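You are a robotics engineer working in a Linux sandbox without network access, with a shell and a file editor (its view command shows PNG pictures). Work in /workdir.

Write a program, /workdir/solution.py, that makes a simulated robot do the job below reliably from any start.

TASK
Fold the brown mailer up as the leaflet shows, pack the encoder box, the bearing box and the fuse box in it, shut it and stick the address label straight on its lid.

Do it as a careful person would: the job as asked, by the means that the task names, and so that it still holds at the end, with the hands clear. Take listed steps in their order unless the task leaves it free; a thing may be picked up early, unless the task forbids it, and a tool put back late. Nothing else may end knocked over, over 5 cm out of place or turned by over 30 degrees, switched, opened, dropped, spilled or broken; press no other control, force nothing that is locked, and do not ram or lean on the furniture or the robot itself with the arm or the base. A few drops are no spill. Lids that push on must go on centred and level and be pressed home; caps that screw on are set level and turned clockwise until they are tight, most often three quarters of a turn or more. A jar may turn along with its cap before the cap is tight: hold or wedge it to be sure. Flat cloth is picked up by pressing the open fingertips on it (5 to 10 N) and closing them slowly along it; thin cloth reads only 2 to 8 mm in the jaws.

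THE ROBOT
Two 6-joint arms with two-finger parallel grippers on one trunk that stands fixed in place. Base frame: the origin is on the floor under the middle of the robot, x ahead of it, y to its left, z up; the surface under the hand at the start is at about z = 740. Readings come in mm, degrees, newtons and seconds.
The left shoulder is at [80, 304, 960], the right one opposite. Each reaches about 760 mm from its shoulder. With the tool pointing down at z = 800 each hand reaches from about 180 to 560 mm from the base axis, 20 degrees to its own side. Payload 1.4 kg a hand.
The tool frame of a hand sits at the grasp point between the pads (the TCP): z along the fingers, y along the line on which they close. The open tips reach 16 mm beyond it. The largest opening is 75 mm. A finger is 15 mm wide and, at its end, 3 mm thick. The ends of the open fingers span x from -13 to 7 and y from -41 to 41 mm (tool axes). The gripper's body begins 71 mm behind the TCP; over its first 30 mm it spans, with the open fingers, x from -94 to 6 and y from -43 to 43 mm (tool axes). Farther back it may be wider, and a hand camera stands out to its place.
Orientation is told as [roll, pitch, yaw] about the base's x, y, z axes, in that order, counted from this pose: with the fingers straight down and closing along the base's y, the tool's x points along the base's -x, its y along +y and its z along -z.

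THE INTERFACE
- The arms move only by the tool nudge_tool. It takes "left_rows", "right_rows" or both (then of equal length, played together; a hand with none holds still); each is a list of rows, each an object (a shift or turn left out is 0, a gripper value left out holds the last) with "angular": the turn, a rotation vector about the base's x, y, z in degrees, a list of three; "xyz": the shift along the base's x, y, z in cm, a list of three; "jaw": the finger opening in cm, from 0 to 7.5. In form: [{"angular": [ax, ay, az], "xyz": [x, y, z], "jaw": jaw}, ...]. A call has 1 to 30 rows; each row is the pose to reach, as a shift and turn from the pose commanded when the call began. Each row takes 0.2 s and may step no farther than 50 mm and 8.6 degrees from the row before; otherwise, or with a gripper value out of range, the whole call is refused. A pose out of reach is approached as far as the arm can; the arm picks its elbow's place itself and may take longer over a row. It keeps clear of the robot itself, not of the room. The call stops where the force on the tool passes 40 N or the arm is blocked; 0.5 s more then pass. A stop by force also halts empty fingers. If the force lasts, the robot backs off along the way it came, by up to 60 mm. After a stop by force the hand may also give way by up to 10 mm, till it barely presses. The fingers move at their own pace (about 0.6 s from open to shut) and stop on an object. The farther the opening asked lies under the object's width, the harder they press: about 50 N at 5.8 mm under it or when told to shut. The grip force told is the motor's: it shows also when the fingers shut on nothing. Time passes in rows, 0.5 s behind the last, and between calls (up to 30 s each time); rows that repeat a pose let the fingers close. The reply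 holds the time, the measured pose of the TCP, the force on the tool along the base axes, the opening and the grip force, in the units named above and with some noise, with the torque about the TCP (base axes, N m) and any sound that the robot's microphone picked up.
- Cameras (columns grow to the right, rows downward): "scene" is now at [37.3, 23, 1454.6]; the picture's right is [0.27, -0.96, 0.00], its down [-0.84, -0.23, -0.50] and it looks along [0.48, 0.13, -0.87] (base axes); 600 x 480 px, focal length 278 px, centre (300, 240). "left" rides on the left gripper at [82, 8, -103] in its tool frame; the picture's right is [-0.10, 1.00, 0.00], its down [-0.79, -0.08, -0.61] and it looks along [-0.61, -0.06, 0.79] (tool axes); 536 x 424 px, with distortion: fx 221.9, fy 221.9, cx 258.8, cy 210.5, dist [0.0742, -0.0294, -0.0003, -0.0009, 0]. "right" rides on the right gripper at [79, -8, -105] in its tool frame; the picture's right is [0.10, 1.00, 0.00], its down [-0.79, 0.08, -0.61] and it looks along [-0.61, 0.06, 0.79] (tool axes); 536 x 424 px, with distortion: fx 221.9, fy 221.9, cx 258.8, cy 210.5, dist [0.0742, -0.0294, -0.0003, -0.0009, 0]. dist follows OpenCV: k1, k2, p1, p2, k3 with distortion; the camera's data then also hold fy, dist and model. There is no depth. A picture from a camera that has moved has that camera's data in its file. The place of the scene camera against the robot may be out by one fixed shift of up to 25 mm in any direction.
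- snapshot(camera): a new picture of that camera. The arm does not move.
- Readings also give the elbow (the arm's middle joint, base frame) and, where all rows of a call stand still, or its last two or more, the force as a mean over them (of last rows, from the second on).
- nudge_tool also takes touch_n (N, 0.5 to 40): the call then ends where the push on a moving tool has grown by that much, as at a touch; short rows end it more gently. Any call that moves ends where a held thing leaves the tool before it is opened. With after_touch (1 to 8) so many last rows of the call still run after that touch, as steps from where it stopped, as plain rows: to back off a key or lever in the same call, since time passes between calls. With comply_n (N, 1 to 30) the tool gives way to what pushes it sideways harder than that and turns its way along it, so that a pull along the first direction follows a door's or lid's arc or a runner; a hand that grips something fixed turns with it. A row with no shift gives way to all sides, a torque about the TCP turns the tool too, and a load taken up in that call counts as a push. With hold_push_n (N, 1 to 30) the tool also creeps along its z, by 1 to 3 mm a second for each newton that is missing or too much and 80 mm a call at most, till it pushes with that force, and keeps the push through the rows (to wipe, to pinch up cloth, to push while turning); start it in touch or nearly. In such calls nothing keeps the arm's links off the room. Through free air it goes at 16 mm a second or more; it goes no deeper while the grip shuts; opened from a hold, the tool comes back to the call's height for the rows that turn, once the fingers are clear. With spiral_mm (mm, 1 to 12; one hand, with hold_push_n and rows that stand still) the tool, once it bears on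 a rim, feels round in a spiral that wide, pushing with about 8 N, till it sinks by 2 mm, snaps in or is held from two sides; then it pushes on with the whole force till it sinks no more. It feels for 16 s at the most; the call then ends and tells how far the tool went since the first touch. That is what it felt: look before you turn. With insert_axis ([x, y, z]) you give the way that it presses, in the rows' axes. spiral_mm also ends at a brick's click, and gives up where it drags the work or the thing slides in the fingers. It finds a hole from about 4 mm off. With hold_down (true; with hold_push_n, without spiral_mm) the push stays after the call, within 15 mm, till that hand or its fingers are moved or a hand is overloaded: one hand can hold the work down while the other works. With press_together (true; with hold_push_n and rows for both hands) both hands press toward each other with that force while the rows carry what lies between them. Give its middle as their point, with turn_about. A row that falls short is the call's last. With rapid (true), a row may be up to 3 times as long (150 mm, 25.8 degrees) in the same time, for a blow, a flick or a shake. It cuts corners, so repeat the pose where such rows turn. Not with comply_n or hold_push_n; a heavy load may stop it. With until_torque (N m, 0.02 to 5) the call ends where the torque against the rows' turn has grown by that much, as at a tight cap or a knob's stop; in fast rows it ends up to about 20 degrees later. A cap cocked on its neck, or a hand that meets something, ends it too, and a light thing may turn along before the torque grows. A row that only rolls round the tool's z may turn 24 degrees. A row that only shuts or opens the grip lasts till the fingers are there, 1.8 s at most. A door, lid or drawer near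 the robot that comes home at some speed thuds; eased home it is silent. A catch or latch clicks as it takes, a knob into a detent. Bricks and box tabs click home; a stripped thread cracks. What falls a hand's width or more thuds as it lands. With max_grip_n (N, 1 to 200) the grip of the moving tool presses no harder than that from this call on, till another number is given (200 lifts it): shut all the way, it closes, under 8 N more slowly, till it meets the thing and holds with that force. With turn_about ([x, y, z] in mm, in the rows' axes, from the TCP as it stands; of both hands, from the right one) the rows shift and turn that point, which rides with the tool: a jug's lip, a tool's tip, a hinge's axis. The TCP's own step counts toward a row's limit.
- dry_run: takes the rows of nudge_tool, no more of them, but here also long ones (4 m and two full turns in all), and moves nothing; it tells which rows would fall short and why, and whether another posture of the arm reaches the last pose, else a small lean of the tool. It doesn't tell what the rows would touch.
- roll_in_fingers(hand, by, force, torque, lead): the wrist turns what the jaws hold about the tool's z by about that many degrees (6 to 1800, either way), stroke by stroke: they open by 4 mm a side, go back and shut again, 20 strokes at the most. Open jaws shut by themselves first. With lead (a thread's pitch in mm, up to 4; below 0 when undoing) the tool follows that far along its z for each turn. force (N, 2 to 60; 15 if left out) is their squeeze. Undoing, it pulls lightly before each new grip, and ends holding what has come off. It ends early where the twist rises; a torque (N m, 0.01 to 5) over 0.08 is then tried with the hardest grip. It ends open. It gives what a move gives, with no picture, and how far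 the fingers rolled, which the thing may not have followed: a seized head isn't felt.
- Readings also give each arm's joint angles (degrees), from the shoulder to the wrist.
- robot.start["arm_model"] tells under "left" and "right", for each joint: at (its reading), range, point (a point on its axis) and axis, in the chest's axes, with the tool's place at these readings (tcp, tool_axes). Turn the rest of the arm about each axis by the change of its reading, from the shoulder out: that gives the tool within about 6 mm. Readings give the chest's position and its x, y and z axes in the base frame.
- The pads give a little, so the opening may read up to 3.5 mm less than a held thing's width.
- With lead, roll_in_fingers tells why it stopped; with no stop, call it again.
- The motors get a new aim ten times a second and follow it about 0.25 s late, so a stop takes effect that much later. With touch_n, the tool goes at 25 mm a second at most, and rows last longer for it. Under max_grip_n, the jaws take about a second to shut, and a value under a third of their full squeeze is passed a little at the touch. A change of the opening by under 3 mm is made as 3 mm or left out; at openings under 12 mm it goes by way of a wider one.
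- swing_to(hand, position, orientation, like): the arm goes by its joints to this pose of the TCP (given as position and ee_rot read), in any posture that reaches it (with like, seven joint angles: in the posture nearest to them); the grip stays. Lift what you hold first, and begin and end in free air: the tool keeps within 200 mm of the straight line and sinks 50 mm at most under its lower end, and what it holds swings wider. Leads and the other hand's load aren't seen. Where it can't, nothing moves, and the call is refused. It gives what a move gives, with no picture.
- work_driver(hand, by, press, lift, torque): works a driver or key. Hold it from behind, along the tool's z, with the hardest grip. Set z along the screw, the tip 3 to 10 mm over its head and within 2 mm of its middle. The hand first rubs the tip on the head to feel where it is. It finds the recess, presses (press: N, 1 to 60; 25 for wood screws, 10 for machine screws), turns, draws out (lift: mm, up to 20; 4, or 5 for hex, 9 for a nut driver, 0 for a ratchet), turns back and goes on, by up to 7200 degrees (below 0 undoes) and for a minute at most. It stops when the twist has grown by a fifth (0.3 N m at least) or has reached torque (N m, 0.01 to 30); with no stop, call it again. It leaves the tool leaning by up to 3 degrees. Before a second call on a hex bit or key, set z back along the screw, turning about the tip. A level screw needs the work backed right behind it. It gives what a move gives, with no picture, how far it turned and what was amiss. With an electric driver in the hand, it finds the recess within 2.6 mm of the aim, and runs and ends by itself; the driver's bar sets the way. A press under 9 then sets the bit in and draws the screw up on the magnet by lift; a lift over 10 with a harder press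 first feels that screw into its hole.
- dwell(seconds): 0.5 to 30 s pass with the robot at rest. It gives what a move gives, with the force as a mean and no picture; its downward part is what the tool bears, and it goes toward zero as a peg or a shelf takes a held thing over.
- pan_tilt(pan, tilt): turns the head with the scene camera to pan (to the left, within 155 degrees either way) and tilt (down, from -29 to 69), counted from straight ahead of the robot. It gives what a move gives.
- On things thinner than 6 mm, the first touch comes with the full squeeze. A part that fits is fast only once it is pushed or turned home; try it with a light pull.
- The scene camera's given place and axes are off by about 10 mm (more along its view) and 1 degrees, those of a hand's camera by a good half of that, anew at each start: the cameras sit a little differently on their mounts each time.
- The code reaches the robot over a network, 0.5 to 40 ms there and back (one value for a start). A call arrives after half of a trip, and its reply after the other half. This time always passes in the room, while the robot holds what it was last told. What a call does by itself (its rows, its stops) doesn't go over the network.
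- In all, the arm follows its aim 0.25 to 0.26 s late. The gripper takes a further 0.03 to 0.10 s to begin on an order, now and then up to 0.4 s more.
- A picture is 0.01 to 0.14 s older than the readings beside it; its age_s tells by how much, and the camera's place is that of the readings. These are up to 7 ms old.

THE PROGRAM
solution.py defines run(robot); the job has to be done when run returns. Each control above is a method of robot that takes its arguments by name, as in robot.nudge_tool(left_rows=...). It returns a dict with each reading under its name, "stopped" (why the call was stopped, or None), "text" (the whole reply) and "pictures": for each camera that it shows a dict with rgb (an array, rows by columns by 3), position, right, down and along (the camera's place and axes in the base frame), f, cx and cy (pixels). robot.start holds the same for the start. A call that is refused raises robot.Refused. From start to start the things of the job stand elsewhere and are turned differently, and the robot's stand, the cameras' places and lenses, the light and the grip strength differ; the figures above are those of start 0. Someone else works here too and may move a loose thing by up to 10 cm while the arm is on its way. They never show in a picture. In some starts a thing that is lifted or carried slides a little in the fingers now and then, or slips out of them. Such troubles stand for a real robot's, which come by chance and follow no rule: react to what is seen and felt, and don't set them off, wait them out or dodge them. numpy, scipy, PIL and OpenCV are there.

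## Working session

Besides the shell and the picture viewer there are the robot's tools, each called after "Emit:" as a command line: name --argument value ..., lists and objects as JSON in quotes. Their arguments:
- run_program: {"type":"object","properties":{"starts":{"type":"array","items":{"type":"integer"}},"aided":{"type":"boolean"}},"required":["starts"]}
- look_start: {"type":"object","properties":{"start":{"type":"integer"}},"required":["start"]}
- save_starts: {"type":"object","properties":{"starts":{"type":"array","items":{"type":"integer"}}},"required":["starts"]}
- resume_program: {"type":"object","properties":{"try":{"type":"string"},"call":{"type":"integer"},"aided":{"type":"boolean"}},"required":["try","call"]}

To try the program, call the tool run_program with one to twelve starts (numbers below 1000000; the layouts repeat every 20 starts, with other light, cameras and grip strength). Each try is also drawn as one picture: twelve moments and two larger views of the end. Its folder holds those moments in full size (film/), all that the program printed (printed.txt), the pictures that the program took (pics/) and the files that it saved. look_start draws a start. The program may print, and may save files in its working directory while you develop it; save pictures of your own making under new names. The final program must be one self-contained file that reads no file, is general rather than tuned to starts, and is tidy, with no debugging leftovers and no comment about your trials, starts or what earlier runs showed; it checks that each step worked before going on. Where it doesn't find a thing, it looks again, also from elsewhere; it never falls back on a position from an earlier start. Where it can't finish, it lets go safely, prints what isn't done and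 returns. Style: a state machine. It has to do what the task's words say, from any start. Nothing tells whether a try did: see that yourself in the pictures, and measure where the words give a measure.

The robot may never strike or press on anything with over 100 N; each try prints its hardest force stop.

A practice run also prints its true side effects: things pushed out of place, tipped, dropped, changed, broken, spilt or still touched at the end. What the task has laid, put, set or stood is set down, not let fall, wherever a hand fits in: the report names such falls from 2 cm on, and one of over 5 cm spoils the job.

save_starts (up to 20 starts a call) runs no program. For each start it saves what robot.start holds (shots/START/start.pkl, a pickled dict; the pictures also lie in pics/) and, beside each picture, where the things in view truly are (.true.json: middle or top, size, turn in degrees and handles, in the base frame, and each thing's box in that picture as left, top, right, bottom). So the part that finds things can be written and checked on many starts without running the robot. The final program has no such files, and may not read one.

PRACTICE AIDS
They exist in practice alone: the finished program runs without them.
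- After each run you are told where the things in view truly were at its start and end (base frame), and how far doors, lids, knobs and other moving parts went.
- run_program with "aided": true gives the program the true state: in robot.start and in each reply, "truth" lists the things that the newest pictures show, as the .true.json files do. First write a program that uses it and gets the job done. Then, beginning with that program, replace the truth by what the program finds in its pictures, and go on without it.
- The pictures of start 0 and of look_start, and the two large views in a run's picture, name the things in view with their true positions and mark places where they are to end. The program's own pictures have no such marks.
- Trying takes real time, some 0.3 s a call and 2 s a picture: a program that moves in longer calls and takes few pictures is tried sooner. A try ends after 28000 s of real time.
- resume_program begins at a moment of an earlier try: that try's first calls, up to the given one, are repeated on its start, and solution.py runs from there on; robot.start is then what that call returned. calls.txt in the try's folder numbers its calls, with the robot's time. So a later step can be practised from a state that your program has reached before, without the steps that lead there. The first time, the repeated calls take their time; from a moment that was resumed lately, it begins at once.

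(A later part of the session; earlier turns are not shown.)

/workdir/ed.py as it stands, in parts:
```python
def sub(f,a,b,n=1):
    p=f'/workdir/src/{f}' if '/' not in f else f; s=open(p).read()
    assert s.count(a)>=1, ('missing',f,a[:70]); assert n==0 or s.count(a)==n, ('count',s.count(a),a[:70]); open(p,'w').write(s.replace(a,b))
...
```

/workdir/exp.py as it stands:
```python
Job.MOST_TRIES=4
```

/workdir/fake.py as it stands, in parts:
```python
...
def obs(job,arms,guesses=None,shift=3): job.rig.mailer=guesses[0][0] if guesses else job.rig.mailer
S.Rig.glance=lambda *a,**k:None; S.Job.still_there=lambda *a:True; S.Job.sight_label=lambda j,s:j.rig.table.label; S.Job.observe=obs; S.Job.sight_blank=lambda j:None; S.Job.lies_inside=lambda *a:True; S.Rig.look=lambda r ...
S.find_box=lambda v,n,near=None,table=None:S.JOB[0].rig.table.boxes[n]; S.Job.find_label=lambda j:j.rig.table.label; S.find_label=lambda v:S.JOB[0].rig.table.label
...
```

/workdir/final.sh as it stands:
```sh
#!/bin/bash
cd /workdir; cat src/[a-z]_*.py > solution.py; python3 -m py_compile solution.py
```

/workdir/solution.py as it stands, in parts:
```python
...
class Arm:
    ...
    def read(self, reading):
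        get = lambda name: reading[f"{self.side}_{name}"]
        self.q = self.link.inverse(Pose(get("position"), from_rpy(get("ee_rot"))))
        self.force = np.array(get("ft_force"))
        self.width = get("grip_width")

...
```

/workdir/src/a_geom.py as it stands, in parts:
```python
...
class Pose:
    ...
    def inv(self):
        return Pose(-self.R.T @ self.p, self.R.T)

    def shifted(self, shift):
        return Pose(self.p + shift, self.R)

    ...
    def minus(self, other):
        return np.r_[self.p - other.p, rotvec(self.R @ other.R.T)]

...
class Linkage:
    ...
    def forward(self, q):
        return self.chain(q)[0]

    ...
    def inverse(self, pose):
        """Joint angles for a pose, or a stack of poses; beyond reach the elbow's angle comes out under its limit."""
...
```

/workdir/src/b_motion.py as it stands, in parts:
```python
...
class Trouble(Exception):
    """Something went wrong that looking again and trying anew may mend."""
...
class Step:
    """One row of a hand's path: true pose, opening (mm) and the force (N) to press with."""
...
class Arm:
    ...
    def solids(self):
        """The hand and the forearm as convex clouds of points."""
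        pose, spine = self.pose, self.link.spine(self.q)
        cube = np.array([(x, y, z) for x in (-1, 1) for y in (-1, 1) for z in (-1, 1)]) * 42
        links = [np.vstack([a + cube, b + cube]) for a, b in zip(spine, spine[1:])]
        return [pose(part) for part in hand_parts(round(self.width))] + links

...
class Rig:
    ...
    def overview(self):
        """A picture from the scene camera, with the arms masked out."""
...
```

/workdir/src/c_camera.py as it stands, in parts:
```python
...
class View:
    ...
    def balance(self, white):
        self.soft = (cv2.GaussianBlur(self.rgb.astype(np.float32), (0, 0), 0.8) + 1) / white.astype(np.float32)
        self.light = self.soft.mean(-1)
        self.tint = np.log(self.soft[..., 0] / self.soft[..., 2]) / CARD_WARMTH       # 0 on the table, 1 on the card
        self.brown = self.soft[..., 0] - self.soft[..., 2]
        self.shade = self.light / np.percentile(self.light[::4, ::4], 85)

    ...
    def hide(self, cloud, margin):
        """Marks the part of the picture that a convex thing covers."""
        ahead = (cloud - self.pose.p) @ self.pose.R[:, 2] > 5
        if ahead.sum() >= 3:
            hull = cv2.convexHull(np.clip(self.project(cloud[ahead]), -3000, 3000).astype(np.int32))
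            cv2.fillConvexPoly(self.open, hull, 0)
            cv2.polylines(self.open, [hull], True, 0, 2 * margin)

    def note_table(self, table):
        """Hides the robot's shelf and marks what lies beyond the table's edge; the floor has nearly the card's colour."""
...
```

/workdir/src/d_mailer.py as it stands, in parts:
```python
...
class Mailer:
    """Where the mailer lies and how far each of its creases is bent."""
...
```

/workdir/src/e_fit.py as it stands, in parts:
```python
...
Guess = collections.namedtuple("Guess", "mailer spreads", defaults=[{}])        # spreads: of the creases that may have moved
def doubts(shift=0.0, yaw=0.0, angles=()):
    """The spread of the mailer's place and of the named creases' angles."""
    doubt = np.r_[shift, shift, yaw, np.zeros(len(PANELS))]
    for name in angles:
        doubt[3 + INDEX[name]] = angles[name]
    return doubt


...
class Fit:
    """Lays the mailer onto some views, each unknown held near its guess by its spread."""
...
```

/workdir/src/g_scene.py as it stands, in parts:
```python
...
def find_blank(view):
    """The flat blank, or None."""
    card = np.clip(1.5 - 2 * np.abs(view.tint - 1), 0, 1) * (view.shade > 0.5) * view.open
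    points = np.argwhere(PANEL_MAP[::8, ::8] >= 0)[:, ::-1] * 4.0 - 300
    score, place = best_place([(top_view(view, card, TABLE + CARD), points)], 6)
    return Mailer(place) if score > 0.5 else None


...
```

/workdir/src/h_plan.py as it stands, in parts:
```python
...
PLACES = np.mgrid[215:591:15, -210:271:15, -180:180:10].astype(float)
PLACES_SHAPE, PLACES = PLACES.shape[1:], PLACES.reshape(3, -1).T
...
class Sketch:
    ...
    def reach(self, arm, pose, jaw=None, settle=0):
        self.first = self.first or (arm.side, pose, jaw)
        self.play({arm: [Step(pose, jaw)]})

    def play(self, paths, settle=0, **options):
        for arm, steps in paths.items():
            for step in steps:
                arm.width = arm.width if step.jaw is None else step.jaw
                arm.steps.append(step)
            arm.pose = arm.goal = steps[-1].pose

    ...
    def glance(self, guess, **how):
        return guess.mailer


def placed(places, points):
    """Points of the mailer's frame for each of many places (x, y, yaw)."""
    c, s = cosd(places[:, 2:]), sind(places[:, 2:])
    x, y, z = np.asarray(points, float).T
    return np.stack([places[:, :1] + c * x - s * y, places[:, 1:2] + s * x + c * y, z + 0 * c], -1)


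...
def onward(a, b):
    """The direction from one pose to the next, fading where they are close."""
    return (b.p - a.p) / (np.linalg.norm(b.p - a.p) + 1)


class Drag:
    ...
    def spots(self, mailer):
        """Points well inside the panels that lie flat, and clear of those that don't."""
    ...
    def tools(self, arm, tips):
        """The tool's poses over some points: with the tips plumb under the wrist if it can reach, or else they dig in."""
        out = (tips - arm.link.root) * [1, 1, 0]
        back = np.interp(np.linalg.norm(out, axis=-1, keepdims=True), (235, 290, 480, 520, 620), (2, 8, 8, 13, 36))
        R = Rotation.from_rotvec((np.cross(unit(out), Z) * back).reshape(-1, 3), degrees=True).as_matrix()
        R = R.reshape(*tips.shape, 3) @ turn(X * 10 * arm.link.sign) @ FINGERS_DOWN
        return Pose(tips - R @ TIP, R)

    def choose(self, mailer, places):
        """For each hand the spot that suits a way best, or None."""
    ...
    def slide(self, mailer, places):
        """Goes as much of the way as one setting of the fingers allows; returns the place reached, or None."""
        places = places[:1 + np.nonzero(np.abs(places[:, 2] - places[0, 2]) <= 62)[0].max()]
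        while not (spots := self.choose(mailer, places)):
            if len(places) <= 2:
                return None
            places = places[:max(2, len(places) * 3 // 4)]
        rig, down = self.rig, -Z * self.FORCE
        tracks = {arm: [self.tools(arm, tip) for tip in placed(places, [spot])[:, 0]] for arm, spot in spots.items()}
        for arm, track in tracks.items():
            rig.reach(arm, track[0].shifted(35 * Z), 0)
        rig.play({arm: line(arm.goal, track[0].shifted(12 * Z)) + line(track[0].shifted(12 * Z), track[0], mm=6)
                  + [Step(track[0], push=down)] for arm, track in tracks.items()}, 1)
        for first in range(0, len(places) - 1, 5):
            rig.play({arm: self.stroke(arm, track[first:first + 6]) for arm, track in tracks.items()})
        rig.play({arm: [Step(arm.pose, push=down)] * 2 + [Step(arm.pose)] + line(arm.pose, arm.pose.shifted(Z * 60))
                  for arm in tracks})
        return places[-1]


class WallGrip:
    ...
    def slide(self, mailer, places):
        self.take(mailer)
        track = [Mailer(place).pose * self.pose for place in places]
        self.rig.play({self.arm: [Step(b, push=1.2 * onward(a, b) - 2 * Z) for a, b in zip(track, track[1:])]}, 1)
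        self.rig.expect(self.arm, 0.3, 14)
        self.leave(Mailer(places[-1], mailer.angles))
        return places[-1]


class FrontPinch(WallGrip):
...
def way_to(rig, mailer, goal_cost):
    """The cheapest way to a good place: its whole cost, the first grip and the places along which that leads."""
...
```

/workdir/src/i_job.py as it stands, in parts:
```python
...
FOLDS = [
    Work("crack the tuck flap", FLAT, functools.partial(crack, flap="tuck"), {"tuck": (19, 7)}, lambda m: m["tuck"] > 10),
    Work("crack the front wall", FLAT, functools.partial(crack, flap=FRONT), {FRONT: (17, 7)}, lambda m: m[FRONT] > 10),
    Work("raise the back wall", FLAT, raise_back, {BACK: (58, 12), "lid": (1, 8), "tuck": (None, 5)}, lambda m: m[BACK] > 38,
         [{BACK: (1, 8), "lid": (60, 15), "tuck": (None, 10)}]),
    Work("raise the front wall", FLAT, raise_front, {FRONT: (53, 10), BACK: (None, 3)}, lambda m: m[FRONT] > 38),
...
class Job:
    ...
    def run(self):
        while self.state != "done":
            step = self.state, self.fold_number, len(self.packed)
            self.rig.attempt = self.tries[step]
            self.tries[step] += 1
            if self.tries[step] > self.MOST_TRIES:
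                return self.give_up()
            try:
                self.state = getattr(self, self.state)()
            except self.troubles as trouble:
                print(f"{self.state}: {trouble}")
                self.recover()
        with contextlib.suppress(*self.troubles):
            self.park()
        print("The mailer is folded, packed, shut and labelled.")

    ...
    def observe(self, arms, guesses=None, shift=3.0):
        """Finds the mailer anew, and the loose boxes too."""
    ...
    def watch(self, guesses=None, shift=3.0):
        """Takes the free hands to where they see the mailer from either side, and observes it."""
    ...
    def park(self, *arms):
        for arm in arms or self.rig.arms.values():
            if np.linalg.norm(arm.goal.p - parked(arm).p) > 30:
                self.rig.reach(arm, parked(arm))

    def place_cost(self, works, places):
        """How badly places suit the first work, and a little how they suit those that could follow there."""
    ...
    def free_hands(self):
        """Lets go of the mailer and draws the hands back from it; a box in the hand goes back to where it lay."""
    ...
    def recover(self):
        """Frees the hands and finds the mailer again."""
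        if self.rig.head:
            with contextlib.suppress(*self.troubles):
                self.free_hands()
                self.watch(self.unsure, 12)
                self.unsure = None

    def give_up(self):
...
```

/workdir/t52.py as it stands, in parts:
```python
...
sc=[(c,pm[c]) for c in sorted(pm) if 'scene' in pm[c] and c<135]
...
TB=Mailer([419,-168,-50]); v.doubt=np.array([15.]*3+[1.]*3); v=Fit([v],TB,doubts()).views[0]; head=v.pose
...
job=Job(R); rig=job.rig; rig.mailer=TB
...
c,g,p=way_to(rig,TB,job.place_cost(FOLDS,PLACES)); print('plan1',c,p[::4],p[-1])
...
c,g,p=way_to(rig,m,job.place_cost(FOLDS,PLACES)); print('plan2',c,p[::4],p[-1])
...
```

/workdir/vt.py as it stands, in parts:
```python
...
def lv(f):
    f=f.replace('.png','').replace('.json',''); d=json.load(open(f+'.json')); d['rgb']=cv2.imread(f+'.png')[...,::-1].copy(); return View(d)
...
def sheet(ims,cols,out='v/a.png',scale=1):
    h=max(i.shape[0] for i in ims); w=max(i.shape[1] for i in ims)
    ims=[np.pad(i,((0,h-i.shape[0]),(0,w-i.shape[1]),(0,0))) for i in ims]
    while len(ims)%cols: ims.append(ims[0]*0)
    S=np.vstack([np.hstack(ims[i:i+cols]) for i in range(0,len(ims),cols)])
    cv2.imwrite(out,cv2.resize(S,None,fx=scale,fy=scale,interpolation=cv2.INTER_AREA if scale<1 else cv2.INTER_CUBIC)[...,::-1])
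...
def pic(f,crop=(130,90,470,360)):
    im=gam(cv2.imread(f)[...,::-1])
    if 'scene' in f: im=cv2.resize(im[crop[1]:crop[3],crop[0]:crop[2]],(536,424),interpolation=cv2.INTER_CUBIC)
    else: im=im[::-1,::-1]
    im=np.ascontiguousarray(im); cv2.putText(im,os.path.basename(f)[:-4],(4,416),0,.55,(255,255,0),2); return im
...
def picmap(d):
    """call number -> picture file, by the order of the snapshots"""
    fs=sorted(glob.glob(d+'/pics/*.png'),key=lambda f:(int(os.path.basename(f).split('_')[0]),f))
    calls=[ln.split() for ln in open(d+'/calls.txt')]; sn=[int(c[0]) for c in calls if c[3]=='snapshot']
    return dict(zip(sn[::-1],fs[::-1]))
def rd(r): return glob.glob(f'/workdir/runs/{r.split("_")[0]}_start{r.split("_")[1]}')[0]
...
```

View /workdir/v/a.png

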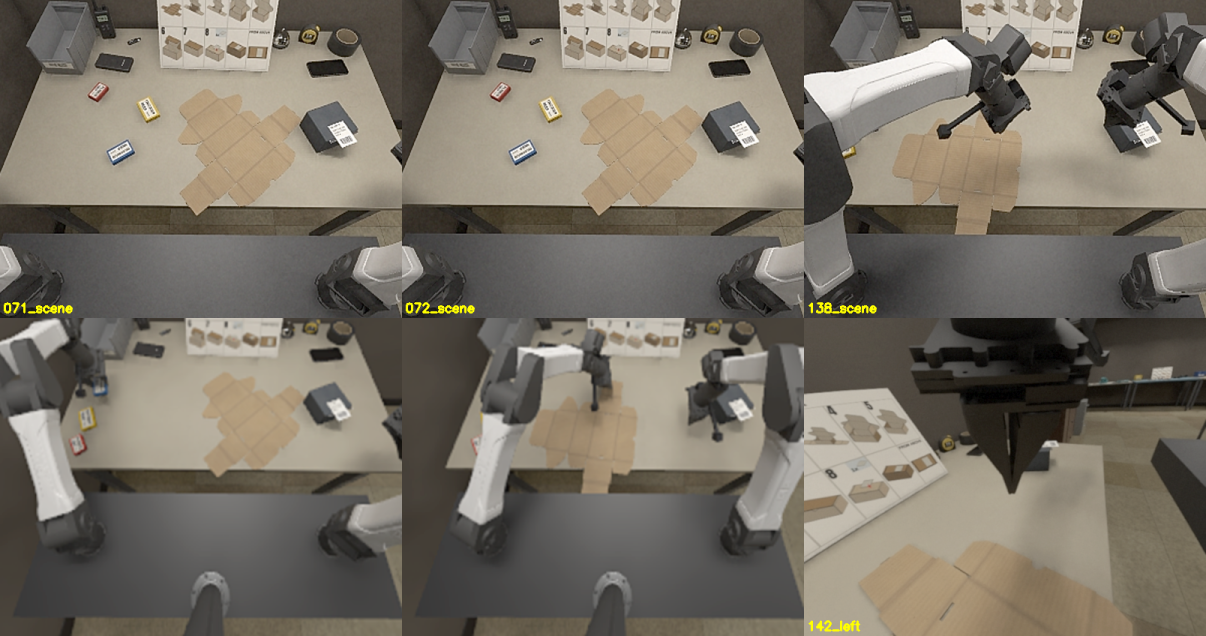

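```bash
cd /workdir; sed -n '1,105p' src/e_fit.py; cat >> t52.py <<'EOF'
rig.head=head
def hand(c):
    f=pm[c]; v=lv(f); side='left' if 'left' in f else 'right'; arm=rig.arms[side]
    return v
sv=lv(pm[114]); sv.balance(white); sv.pose=head; sv.doubt=np.repeat([3,.25],3); sv.note_table(rig.table)
for c in (118,119):
    v=lv(pm[c]); arm=rig.arms['left' if c==118 else 'right']; arm.q=arm.link.inverse(v.pose*arm.mount.inv()); arm.command=arm.link.forward(arm.q); arm.width=0
for solid in rig.left.solids()+rig.right.solids(): sv.hide(solid,3)
for far in (12,45):
    f=Fit([sv],TB,doubts(far,far/2.8)); print('old guess',far,f.mailer.place,f.agreeing,f.expected,f.merit)
f=Fit([sv],m,doubts(12,4)); print('right guess',f.mailer.place,f.agreeing,f.expected,f.merit)
b=find_blank(sv); print('find_blank',b and b.place)
EOF
python3 t52.py | tail -4
```

```text
# ------------------------------------------------- fitting it to the pictures

PIXEL_NOISE = 2.0       # of one border point, allowing for the errors that its neighbours share


Guess = collections.namedtuple("Guess", "mailer spreads", defaults=[{}])        # spreads: of the creases that may have moved


def doubts(shift=0.0, yaw=0.0, angles=()):
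    """The spread of the mailer's place and of the named creases' angles."""
    doubt = np.r_[shift, shift, yaw, np.zeros(len(PANELS))]
    for name in angles:
        doubt[3 + INDEX[name]] = angles[name]
    return doubt


def bent_creases(mailer):
    """The spreads of the creases that are bent and have been left alone; those of a locked side cannot move."""
    fast = lambda name: name[0] in ("outer", "top", "inner", "ear") and mailer.locked(name[1])
    return {panel.name: 0.8 for panel, angle in zip(PANELS, mailer.angles) if angle and not fast(panel.name)}


def slopes(function, x, step=0.05):
    value = function(x)
    return value, np.column_stack([(function(x + step * way) - value) / step for way in np.eye(len(x))])


def robust_step(misses, J, x, spread, scale):
    """The change of x that best removes the misses, outliers aside, and the information it rests on."""
    change = np.zeros(len(x))
    for _ in range(6):
        weight = 1 / (1 + ((misses + J @ change) / scale) ** 2)
        information = J.T @ (J * weight[:, None])
        change = -np.linalg.solve(information + np.diag(spread ** -2.0), J.T @ (misses * weight) + x / spread ** 2)
    return change, information


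class Fit:
    """Lays the mailer onto some views, each unknown held near its guess by its spread."""

    def __init__(self, views, guess, doubt):
        self.given, self.guess, self.free = views, guess, np.nonzero(doubt)[0]
        self.spread = np.concatenate([doubt[self.free]] + [view.doubt for view in views])
        self.x, self.votes = np.zeros(len(self.spread)), [view.card() for view in views]
        self.search()
        for reach in (9, 6, 4, 3):
            self.refine(reach)
        self.mailer, self.views = self.state(self.x)
        self.merit = self.score(self.x)

    def state(self, x):
        change = np.zeros(3 + len(PANELS))
        change[self.free] = x[:len(self.free)]
        nudges = x[len(self.free):].reshape(-1, 6)
        return self.guess.changed(change), [v.at(v.pose.nudged(six)) for v, six in zip(self.given, nudges)]

    def score(self, x):
        """How much card the silhouettes hold, less a charge for straying from the guess."""
        mailer, views = self.state(x)
        held = sum(vote[mailer.silhouette(view)].sum() for vote, view in zip(self.votes, views))
        return held - 5 * ((x / self.spread) ** 2).sum()

    def search(self):
        """Tries the doubtful unknowns one by one for the best score."""
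        best = self.score(self.x)
        for share in (0.8, 0.4, 0.2, 0.1):
            for i in np.nonzero(self.spread * share > 0.7)[0]:
                tries = [self.x + np.eye(len(self.x))[i] * self.spread[i] * share * k for k in (-3, -2, -1, 1, 2, 3)]
                scores = [self.score(x) for x in tries]
                if max(scores) > best:
                    best, self.x = max(scores), tries[int(np.argmax(scores))]

    def refine(self, reach):
        mailer, views = self.state(self.x)
        expected = [Contour(view, mailer) for view in views]
        self.expected = sum(len(c.index) for c in expected) + 1
        self.contours = [c.match(view, reach) for c, view in zip(expected, views)]

        def misses(x):
            mailer, views = self.state(x)
            return np.concatenate([c.misses(v, mailer) * c.weight for c, v in zip(self.contours, views)]) / PIXEL_NOISE

        value, J = slopes(misses, self.x)
        change, self.information = robust_step(value, J, self.x, self.spread, reach / 4 / PIXEL_NOISE)
        self.x = self.x + change
        leeway = np.maximum(np.concatenate([c.scale for c in self.contours]), 1)
        self.agreeing = int((np.abs(value + J @ change) * PIXEL_NOISE < leeway).sum())


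# --------------------------------------------------------------- calibration

FINGER_CORNERS = np.array([[5.1, -39.6, 16], [5.1, 39.6, 16]])      # the open fingers' points as their camera sees them


def find_fingertip(view, near):
    """The pixel of a dark finger's point near an expected pixel, or NaN."""
    x0, y0 = np.round(near).astype(int) - [30, 35]
    patch = cv2.resize(view.light[y0:y0 + 75, x0:x0 + 60], None, fx=4, fy=4, interpolation=cv2.INTER_CUBIC)
    dark, bright = np.percentile(patch[-40:], 15), np.percentile(patch[:60], 50)
    labels = cv2.connectedComponents((patch < (dark + bright) / 2).astype(np.uint8))[1]
    roots = labels[-1][labels[-1] > 0]
    if bright > 1.8 * dark and len(roots):
        ys, xs = np.nonzero(labels == np.bincount(roots).argmax())
old guess 12 [ 421.  -166.5  -50.8] 4 270 -1008.5592165632952
old guess 45 [383.3  45.8  -7. ] 100 102 1358.9524475683086
right guess [382.6  48.4  -6.9] 99 101 1514.971426095171
find_blank [380.  50.  -6.]
```

```bash
cd /workdir; python3 - <<'EOF'
from vt import *
# a force stop is followed by resync: two short nudges between two watches
ims=[]
for r in ('174_115','174_121','174_122','174_130'):
    d=rd(r); pm=picmap(d)
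    calls={int(ln.split()[0]):ln.split() for ln in open(d+'/calls.txt')}
    t=lambda c:float(calls[c][1]); n=lambda c:calls[c][3]=='nudge_tool'
    hits=[c for c in range(2,len(calls)-3) if n(c) and n(c+1) and n(c-1) and 1.15<t(c+1)-t(c)<1.55 and 1.15<t(c)-t(c-1)<1.7 and t(c-1)-t(c-2)>2.2 and t(c)>250 and t(c)<1050]
    hits=[c for c in hits if any(k in pm and 'scene' in pm[k] for k in range(c+2,c+4))]
    print(r,[(c,t(c)) for c in hits])
    for c in hits[:1]:
        before=max(k for k in pm if k<c and 'scene' in pm[k]); after=min(k for k in pm if k>c and 'scene' in pm[k])
        print('   ',' '.join(f"{k}:{t(k)-t(k-1):.1f}{calls[k][3][0]}" for k in range(before,after+1)))
        ims+=[pic(pm[before]),pic(pm[after])]
sheet(ims,4,scale=.62)
EOF
```

```text
174_115 [(237, 367.2), (357, 574.5), (409, 658.7), (509, 835.0)]
    226:0.0s 227:1.1n 228:1.4n 229:2.3n 230:1.5n 231:1.3n 232:2.1n 233:3.4n 234:1.3n 235:1.3n 236:3.7n 237:1.3n 238:1.3n 239:0.0s
174_121 [(348, 583.9), (444, 752.1)]
    323:0.0s 324:1.1n 325:1.8n 326:3.4n 327:1.3n 328:3.9n 329:2.4n 330:3.1n 331:1.8n 332:1.3n 333:1.4n 334:1.9n 335:1.3n 336:2.9n 337:0.8n 338:1.9n 339:1.5n 340:1.9n 341:1.5n 342:1.5n 343:1.2n 344:3.2n 345:1.3n 346:1.3n 347:3.2n 348:1.4n 349:1.3n 350:0.0s
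174_122 [(382, 605.0), (480, 779.5)]
    358:0.0s 359:1.1n 360:1.8n 361:3.4n 362:1.3n 363:3.9n 364:2.3n 365:3.2n 366:1.3n 367:1.3n 368:1.5n 369:1.3n 370:1.4n 371:2.5n 372:1.1n 373:1.7n 374:1.3n 375:1.9n 376:2.1n 377:2.1n 378:3.0n 379:1.3n 380:1.4n 381:3.2n 382:1.3n 383:1.3n 384:0.0s
174_130 [(380, 597.1), (430, 692.4), (521, 857.8)]
    368:0.0s 369:1.1n 370:1.8n 371:3.2n 372:1.3n 373:1.0n 374:2.2n 375:2.1n 376:3.4n 377:1.3n 378:1.3n 379:3.2n 380:1.3n 381:1.4n 382:0.0s
```

View /workdir/v/a.png

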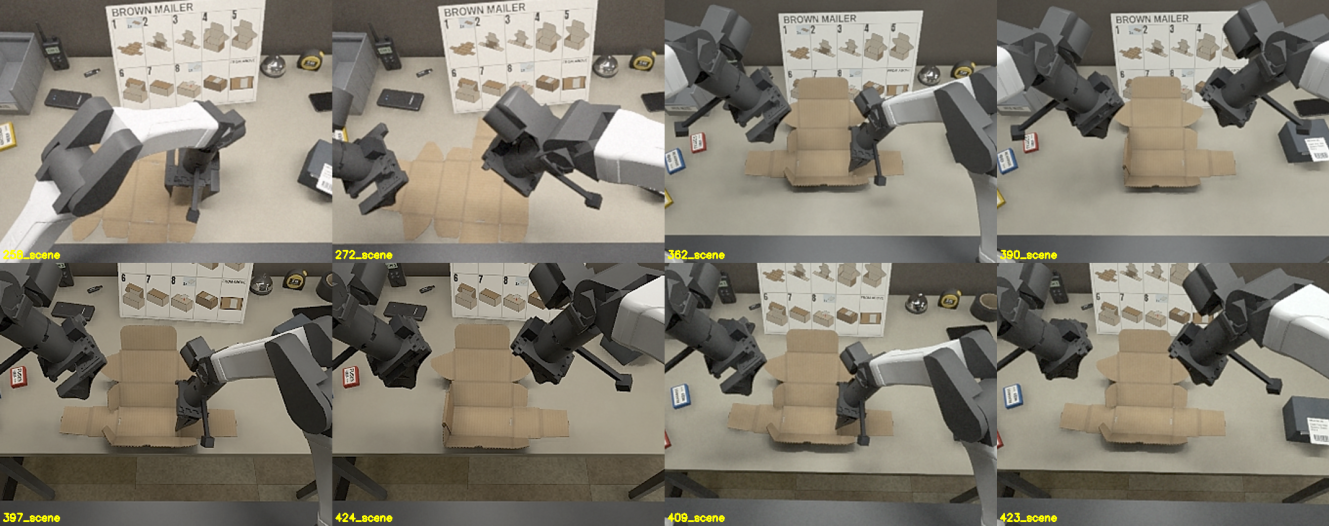

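```bash
cd /workdir; grep -h GLANCE runs/170_*/log.txt | awk '{print $3}' | sort | uniq -c; cat > /tmp/p.py <<'EOF'
from ed import *
sub('src/h_plan.py', """            rig.reach(arm, track[0].shifted(35 * Z), 0)
""", """            rig.reach(arm, track[0].shifted(35 * Z), 0)
        if rig.attempt < 2 and not rig.glance(Guess(mailer), shift=5):
            raise Trouble("the mailer is not under the hands")
""")
sub('src/h_plan.py', """        for first in range(0, len(places) - 1, 5):
""", """        for first in range(0, len(places) - 1, 5):
            rig.mailer = Mailer(places[first:first + 6].mean(0), mailer.angles)
""")
sub('src/h_plan.py', """        self.rig.play({self.arm: [Step(b, push=1.2 * onward(a, b) - 2 * Z) for a, b in zip(track, track[1:])]}, 1)
""", """        try:
            self.rig.play({self.arm: [Step(b, push=1.2 * onward(a, b) - 2 * Z) for a, b in zip(track, track[1:])]}, 1)
        finally:
            reached = np.argmin([np.linalg.norm(pose.minus(self.arm.pose)) for pose in track])
            self.rig.mailer = Mailer(places[reached], mailer.angles)
""")
sub('src/i_job.py', """            try:
                self.state = getattr(self, self.state)()
""", """            try:
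                if self.unsure:
                    self.find_mailer()
                self.state = getattr(self, self.state)()
""")
sub('src/i_job.py', """        \"\"\"Frees the hands and finds the mailer again.\"\"\"
        if self.rig.head:
            with contextlib.suppress(*self.troubles):
                self.free_hands()
                self.watch(self.unsure, 12)
                self.unsure = None
""", """        \"\"\"Frees the hands; nothing more is done till the mailer has been found again.\"\"\"
        if self.rig.head:
            self.unsure = self.unsure or [Guess(self.rig.mailer)]
            with contextlib.suppress(*self.troubles):
                self.free_hands()

    def find_mailer(self):
        \"\"\"Looks for the mailer about where it should be, and else over the whole table with the arms out of the way.\"\"\"
        rig = self.rig
        try:
            self.watch(self.unsure, 12)
        except Trouble:
            self.park()
            blank = find_blank(rig.overview())
            self.observe([], self.unsure + ([Guess(Mailer(blank.place, rig.mailer.angles))] if blank else []), 12)
        self.unsure = None
""")
EOF
PYTHONPATH=. python3 /tmp/p.py; ./final.sh; sed -i 's/^S.Rig.glance=lambda \*a,\*\*k:None;/S.Rig.glance=lambda r,g,*a,**k:g.mailer;/' fake.py
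cat >> t52.py <<'EOF'
# the glance with hands hovering over the blank, on the film's frame and on a masked picture
job2=job; rig.mailer=TB
for place in ([419,-168,-50],):
    M=Mailer(place); c,g,p=way_to(rig,M,job.place_cost(FOLDS,PLACES)); spots=g.choose(M,p)
    for arm,spot in spots.items():
        pose=g.tools(arm,placed(p[:1],[spot])[0,0]).shifted(35*Z); arm.q=arm.link.inverse(pose); arm.command=pose
    w=lv(sc[2][1]); w.balance(white); w.pose=head; w.doubt=np.repeat([3,.25],3); w.note_table(rig.table)
    for solid in rig.left.solids()+rig.right.solids(): w.hide(solid,3)
    for off in ([0,0,0],[3,3,1],[15,0,0],[30,0,0],[0,40,0],[60,60,0]):
        f=Fit([w],Mailer(M.place+off),doubts(5,2)); print('hover',off,f.mailer.place,f.agreeing,f.expected)
EOF
python3 t52.py | tail -6; ./mk.sh exp.py; ./fk.sh 0 3 | cut -c1-120; ./final.sh
```

```text
      1 False
    122 True
hover [0, 0, 0] [ 418.8 -167.9  -50.1] 228 235
hover [3, 3, 1] [ 420.3 -166.5  -50. ] 228 233
hover [15, 0, 0] [ 426.  -168.   -49.9] 231 240
hover [30, 0, 0] [ 433.7 -168.3  -49.8] 230 242
hover [0, 40, 0] [ 418.3 -148.5  -49.8] 229 234
hover [60, 60, 0] [ 479.5 -109.6  -50.4] 14 283
0 done 13 t=893 cpu=30 calls=431 ways 8 LOW 0 ROUTE 3
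3 done 13 t=906 cpu=28 calls=439 ways 8 LOW 0 ROUTE 1
0:  ROUTE right penalty [2054. 0.] ends [ 5. 20.]
0:  ROUTE right penalty [2054. 0.] ends [ 5. 20.]
0:  ROUTE left penalty [3036.] ends [20. 20.]
3:  ROUTE left penalty [3036.] ends [20. 20.]
```

```bash
cd /workdir && ./final.sh && cp solution.py old/final_175.py && rm -rf old/src_175 && cp -r src old/src_175 && python3 -c "import ast;ast.parse(open('solution.py').read())" && wc -l solution.py && diff old/final_174.py solution.py
```

```text
2796 solution.py
2072a2073,2074
>         if rig.attempt < 2 and not rig.glance(Guess(mailer), shift=5):
>             raise Trouble("the mailer is not under the hands")
2075a2078
>             rig.mailer = Mailer(places[first:first + 6].mean(0), mailer.angles)
2103c2106,2110
<         self.rig.play({self.arm: [Step(b, push=1.2 * onward(a, b) - 2 * Z) for a, b in zip(track, track[1:])]}, 1)
---
>         try:
>             self.rig.play({self.arm: [Step(b, push=1.2 * onward(a, b) - 2 * Z) for a, b in zip(track, track[1:])]}, 1)
>         finally:
>             reached = np.argmin([np.linalg.norm(pose.minus(self.arm.pose)) for pose in track])
>             self.rig.mailer = Mailer(places[reached], mailer.angles)
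2276a2284,2285
>                 if self.unsure:
>                     self.find_mailer()
2758c2767
<         """Frees the hands and finds the mailer again."""
---
>         """Frees the hands; nothing more is done till the mailer has been found again."""
2759a2769
>             self.unsure = self.unsure or [Guess(self.rig.mailer)]
2762,2763c2772,2782
<                 self.watch(self.unsure, 12)
<                 self.unsure = None
---
> 
>     def find_mailer(self):
>         """Looks for the mailer about where it should be, and else over the whole table with the arms out of the way."""
>         rig = self.rig
>         try:
>             self.watch(self.unsure, 12)
>         except Trouble:
>             self.park()
>             blank = find_blank(rig.overview())
>             self.observe([], self.unsure + ([Guess(Mailer(blank.place, rig.mailer.angles))] if blank else []), 12)
>         self.unsure = None
```

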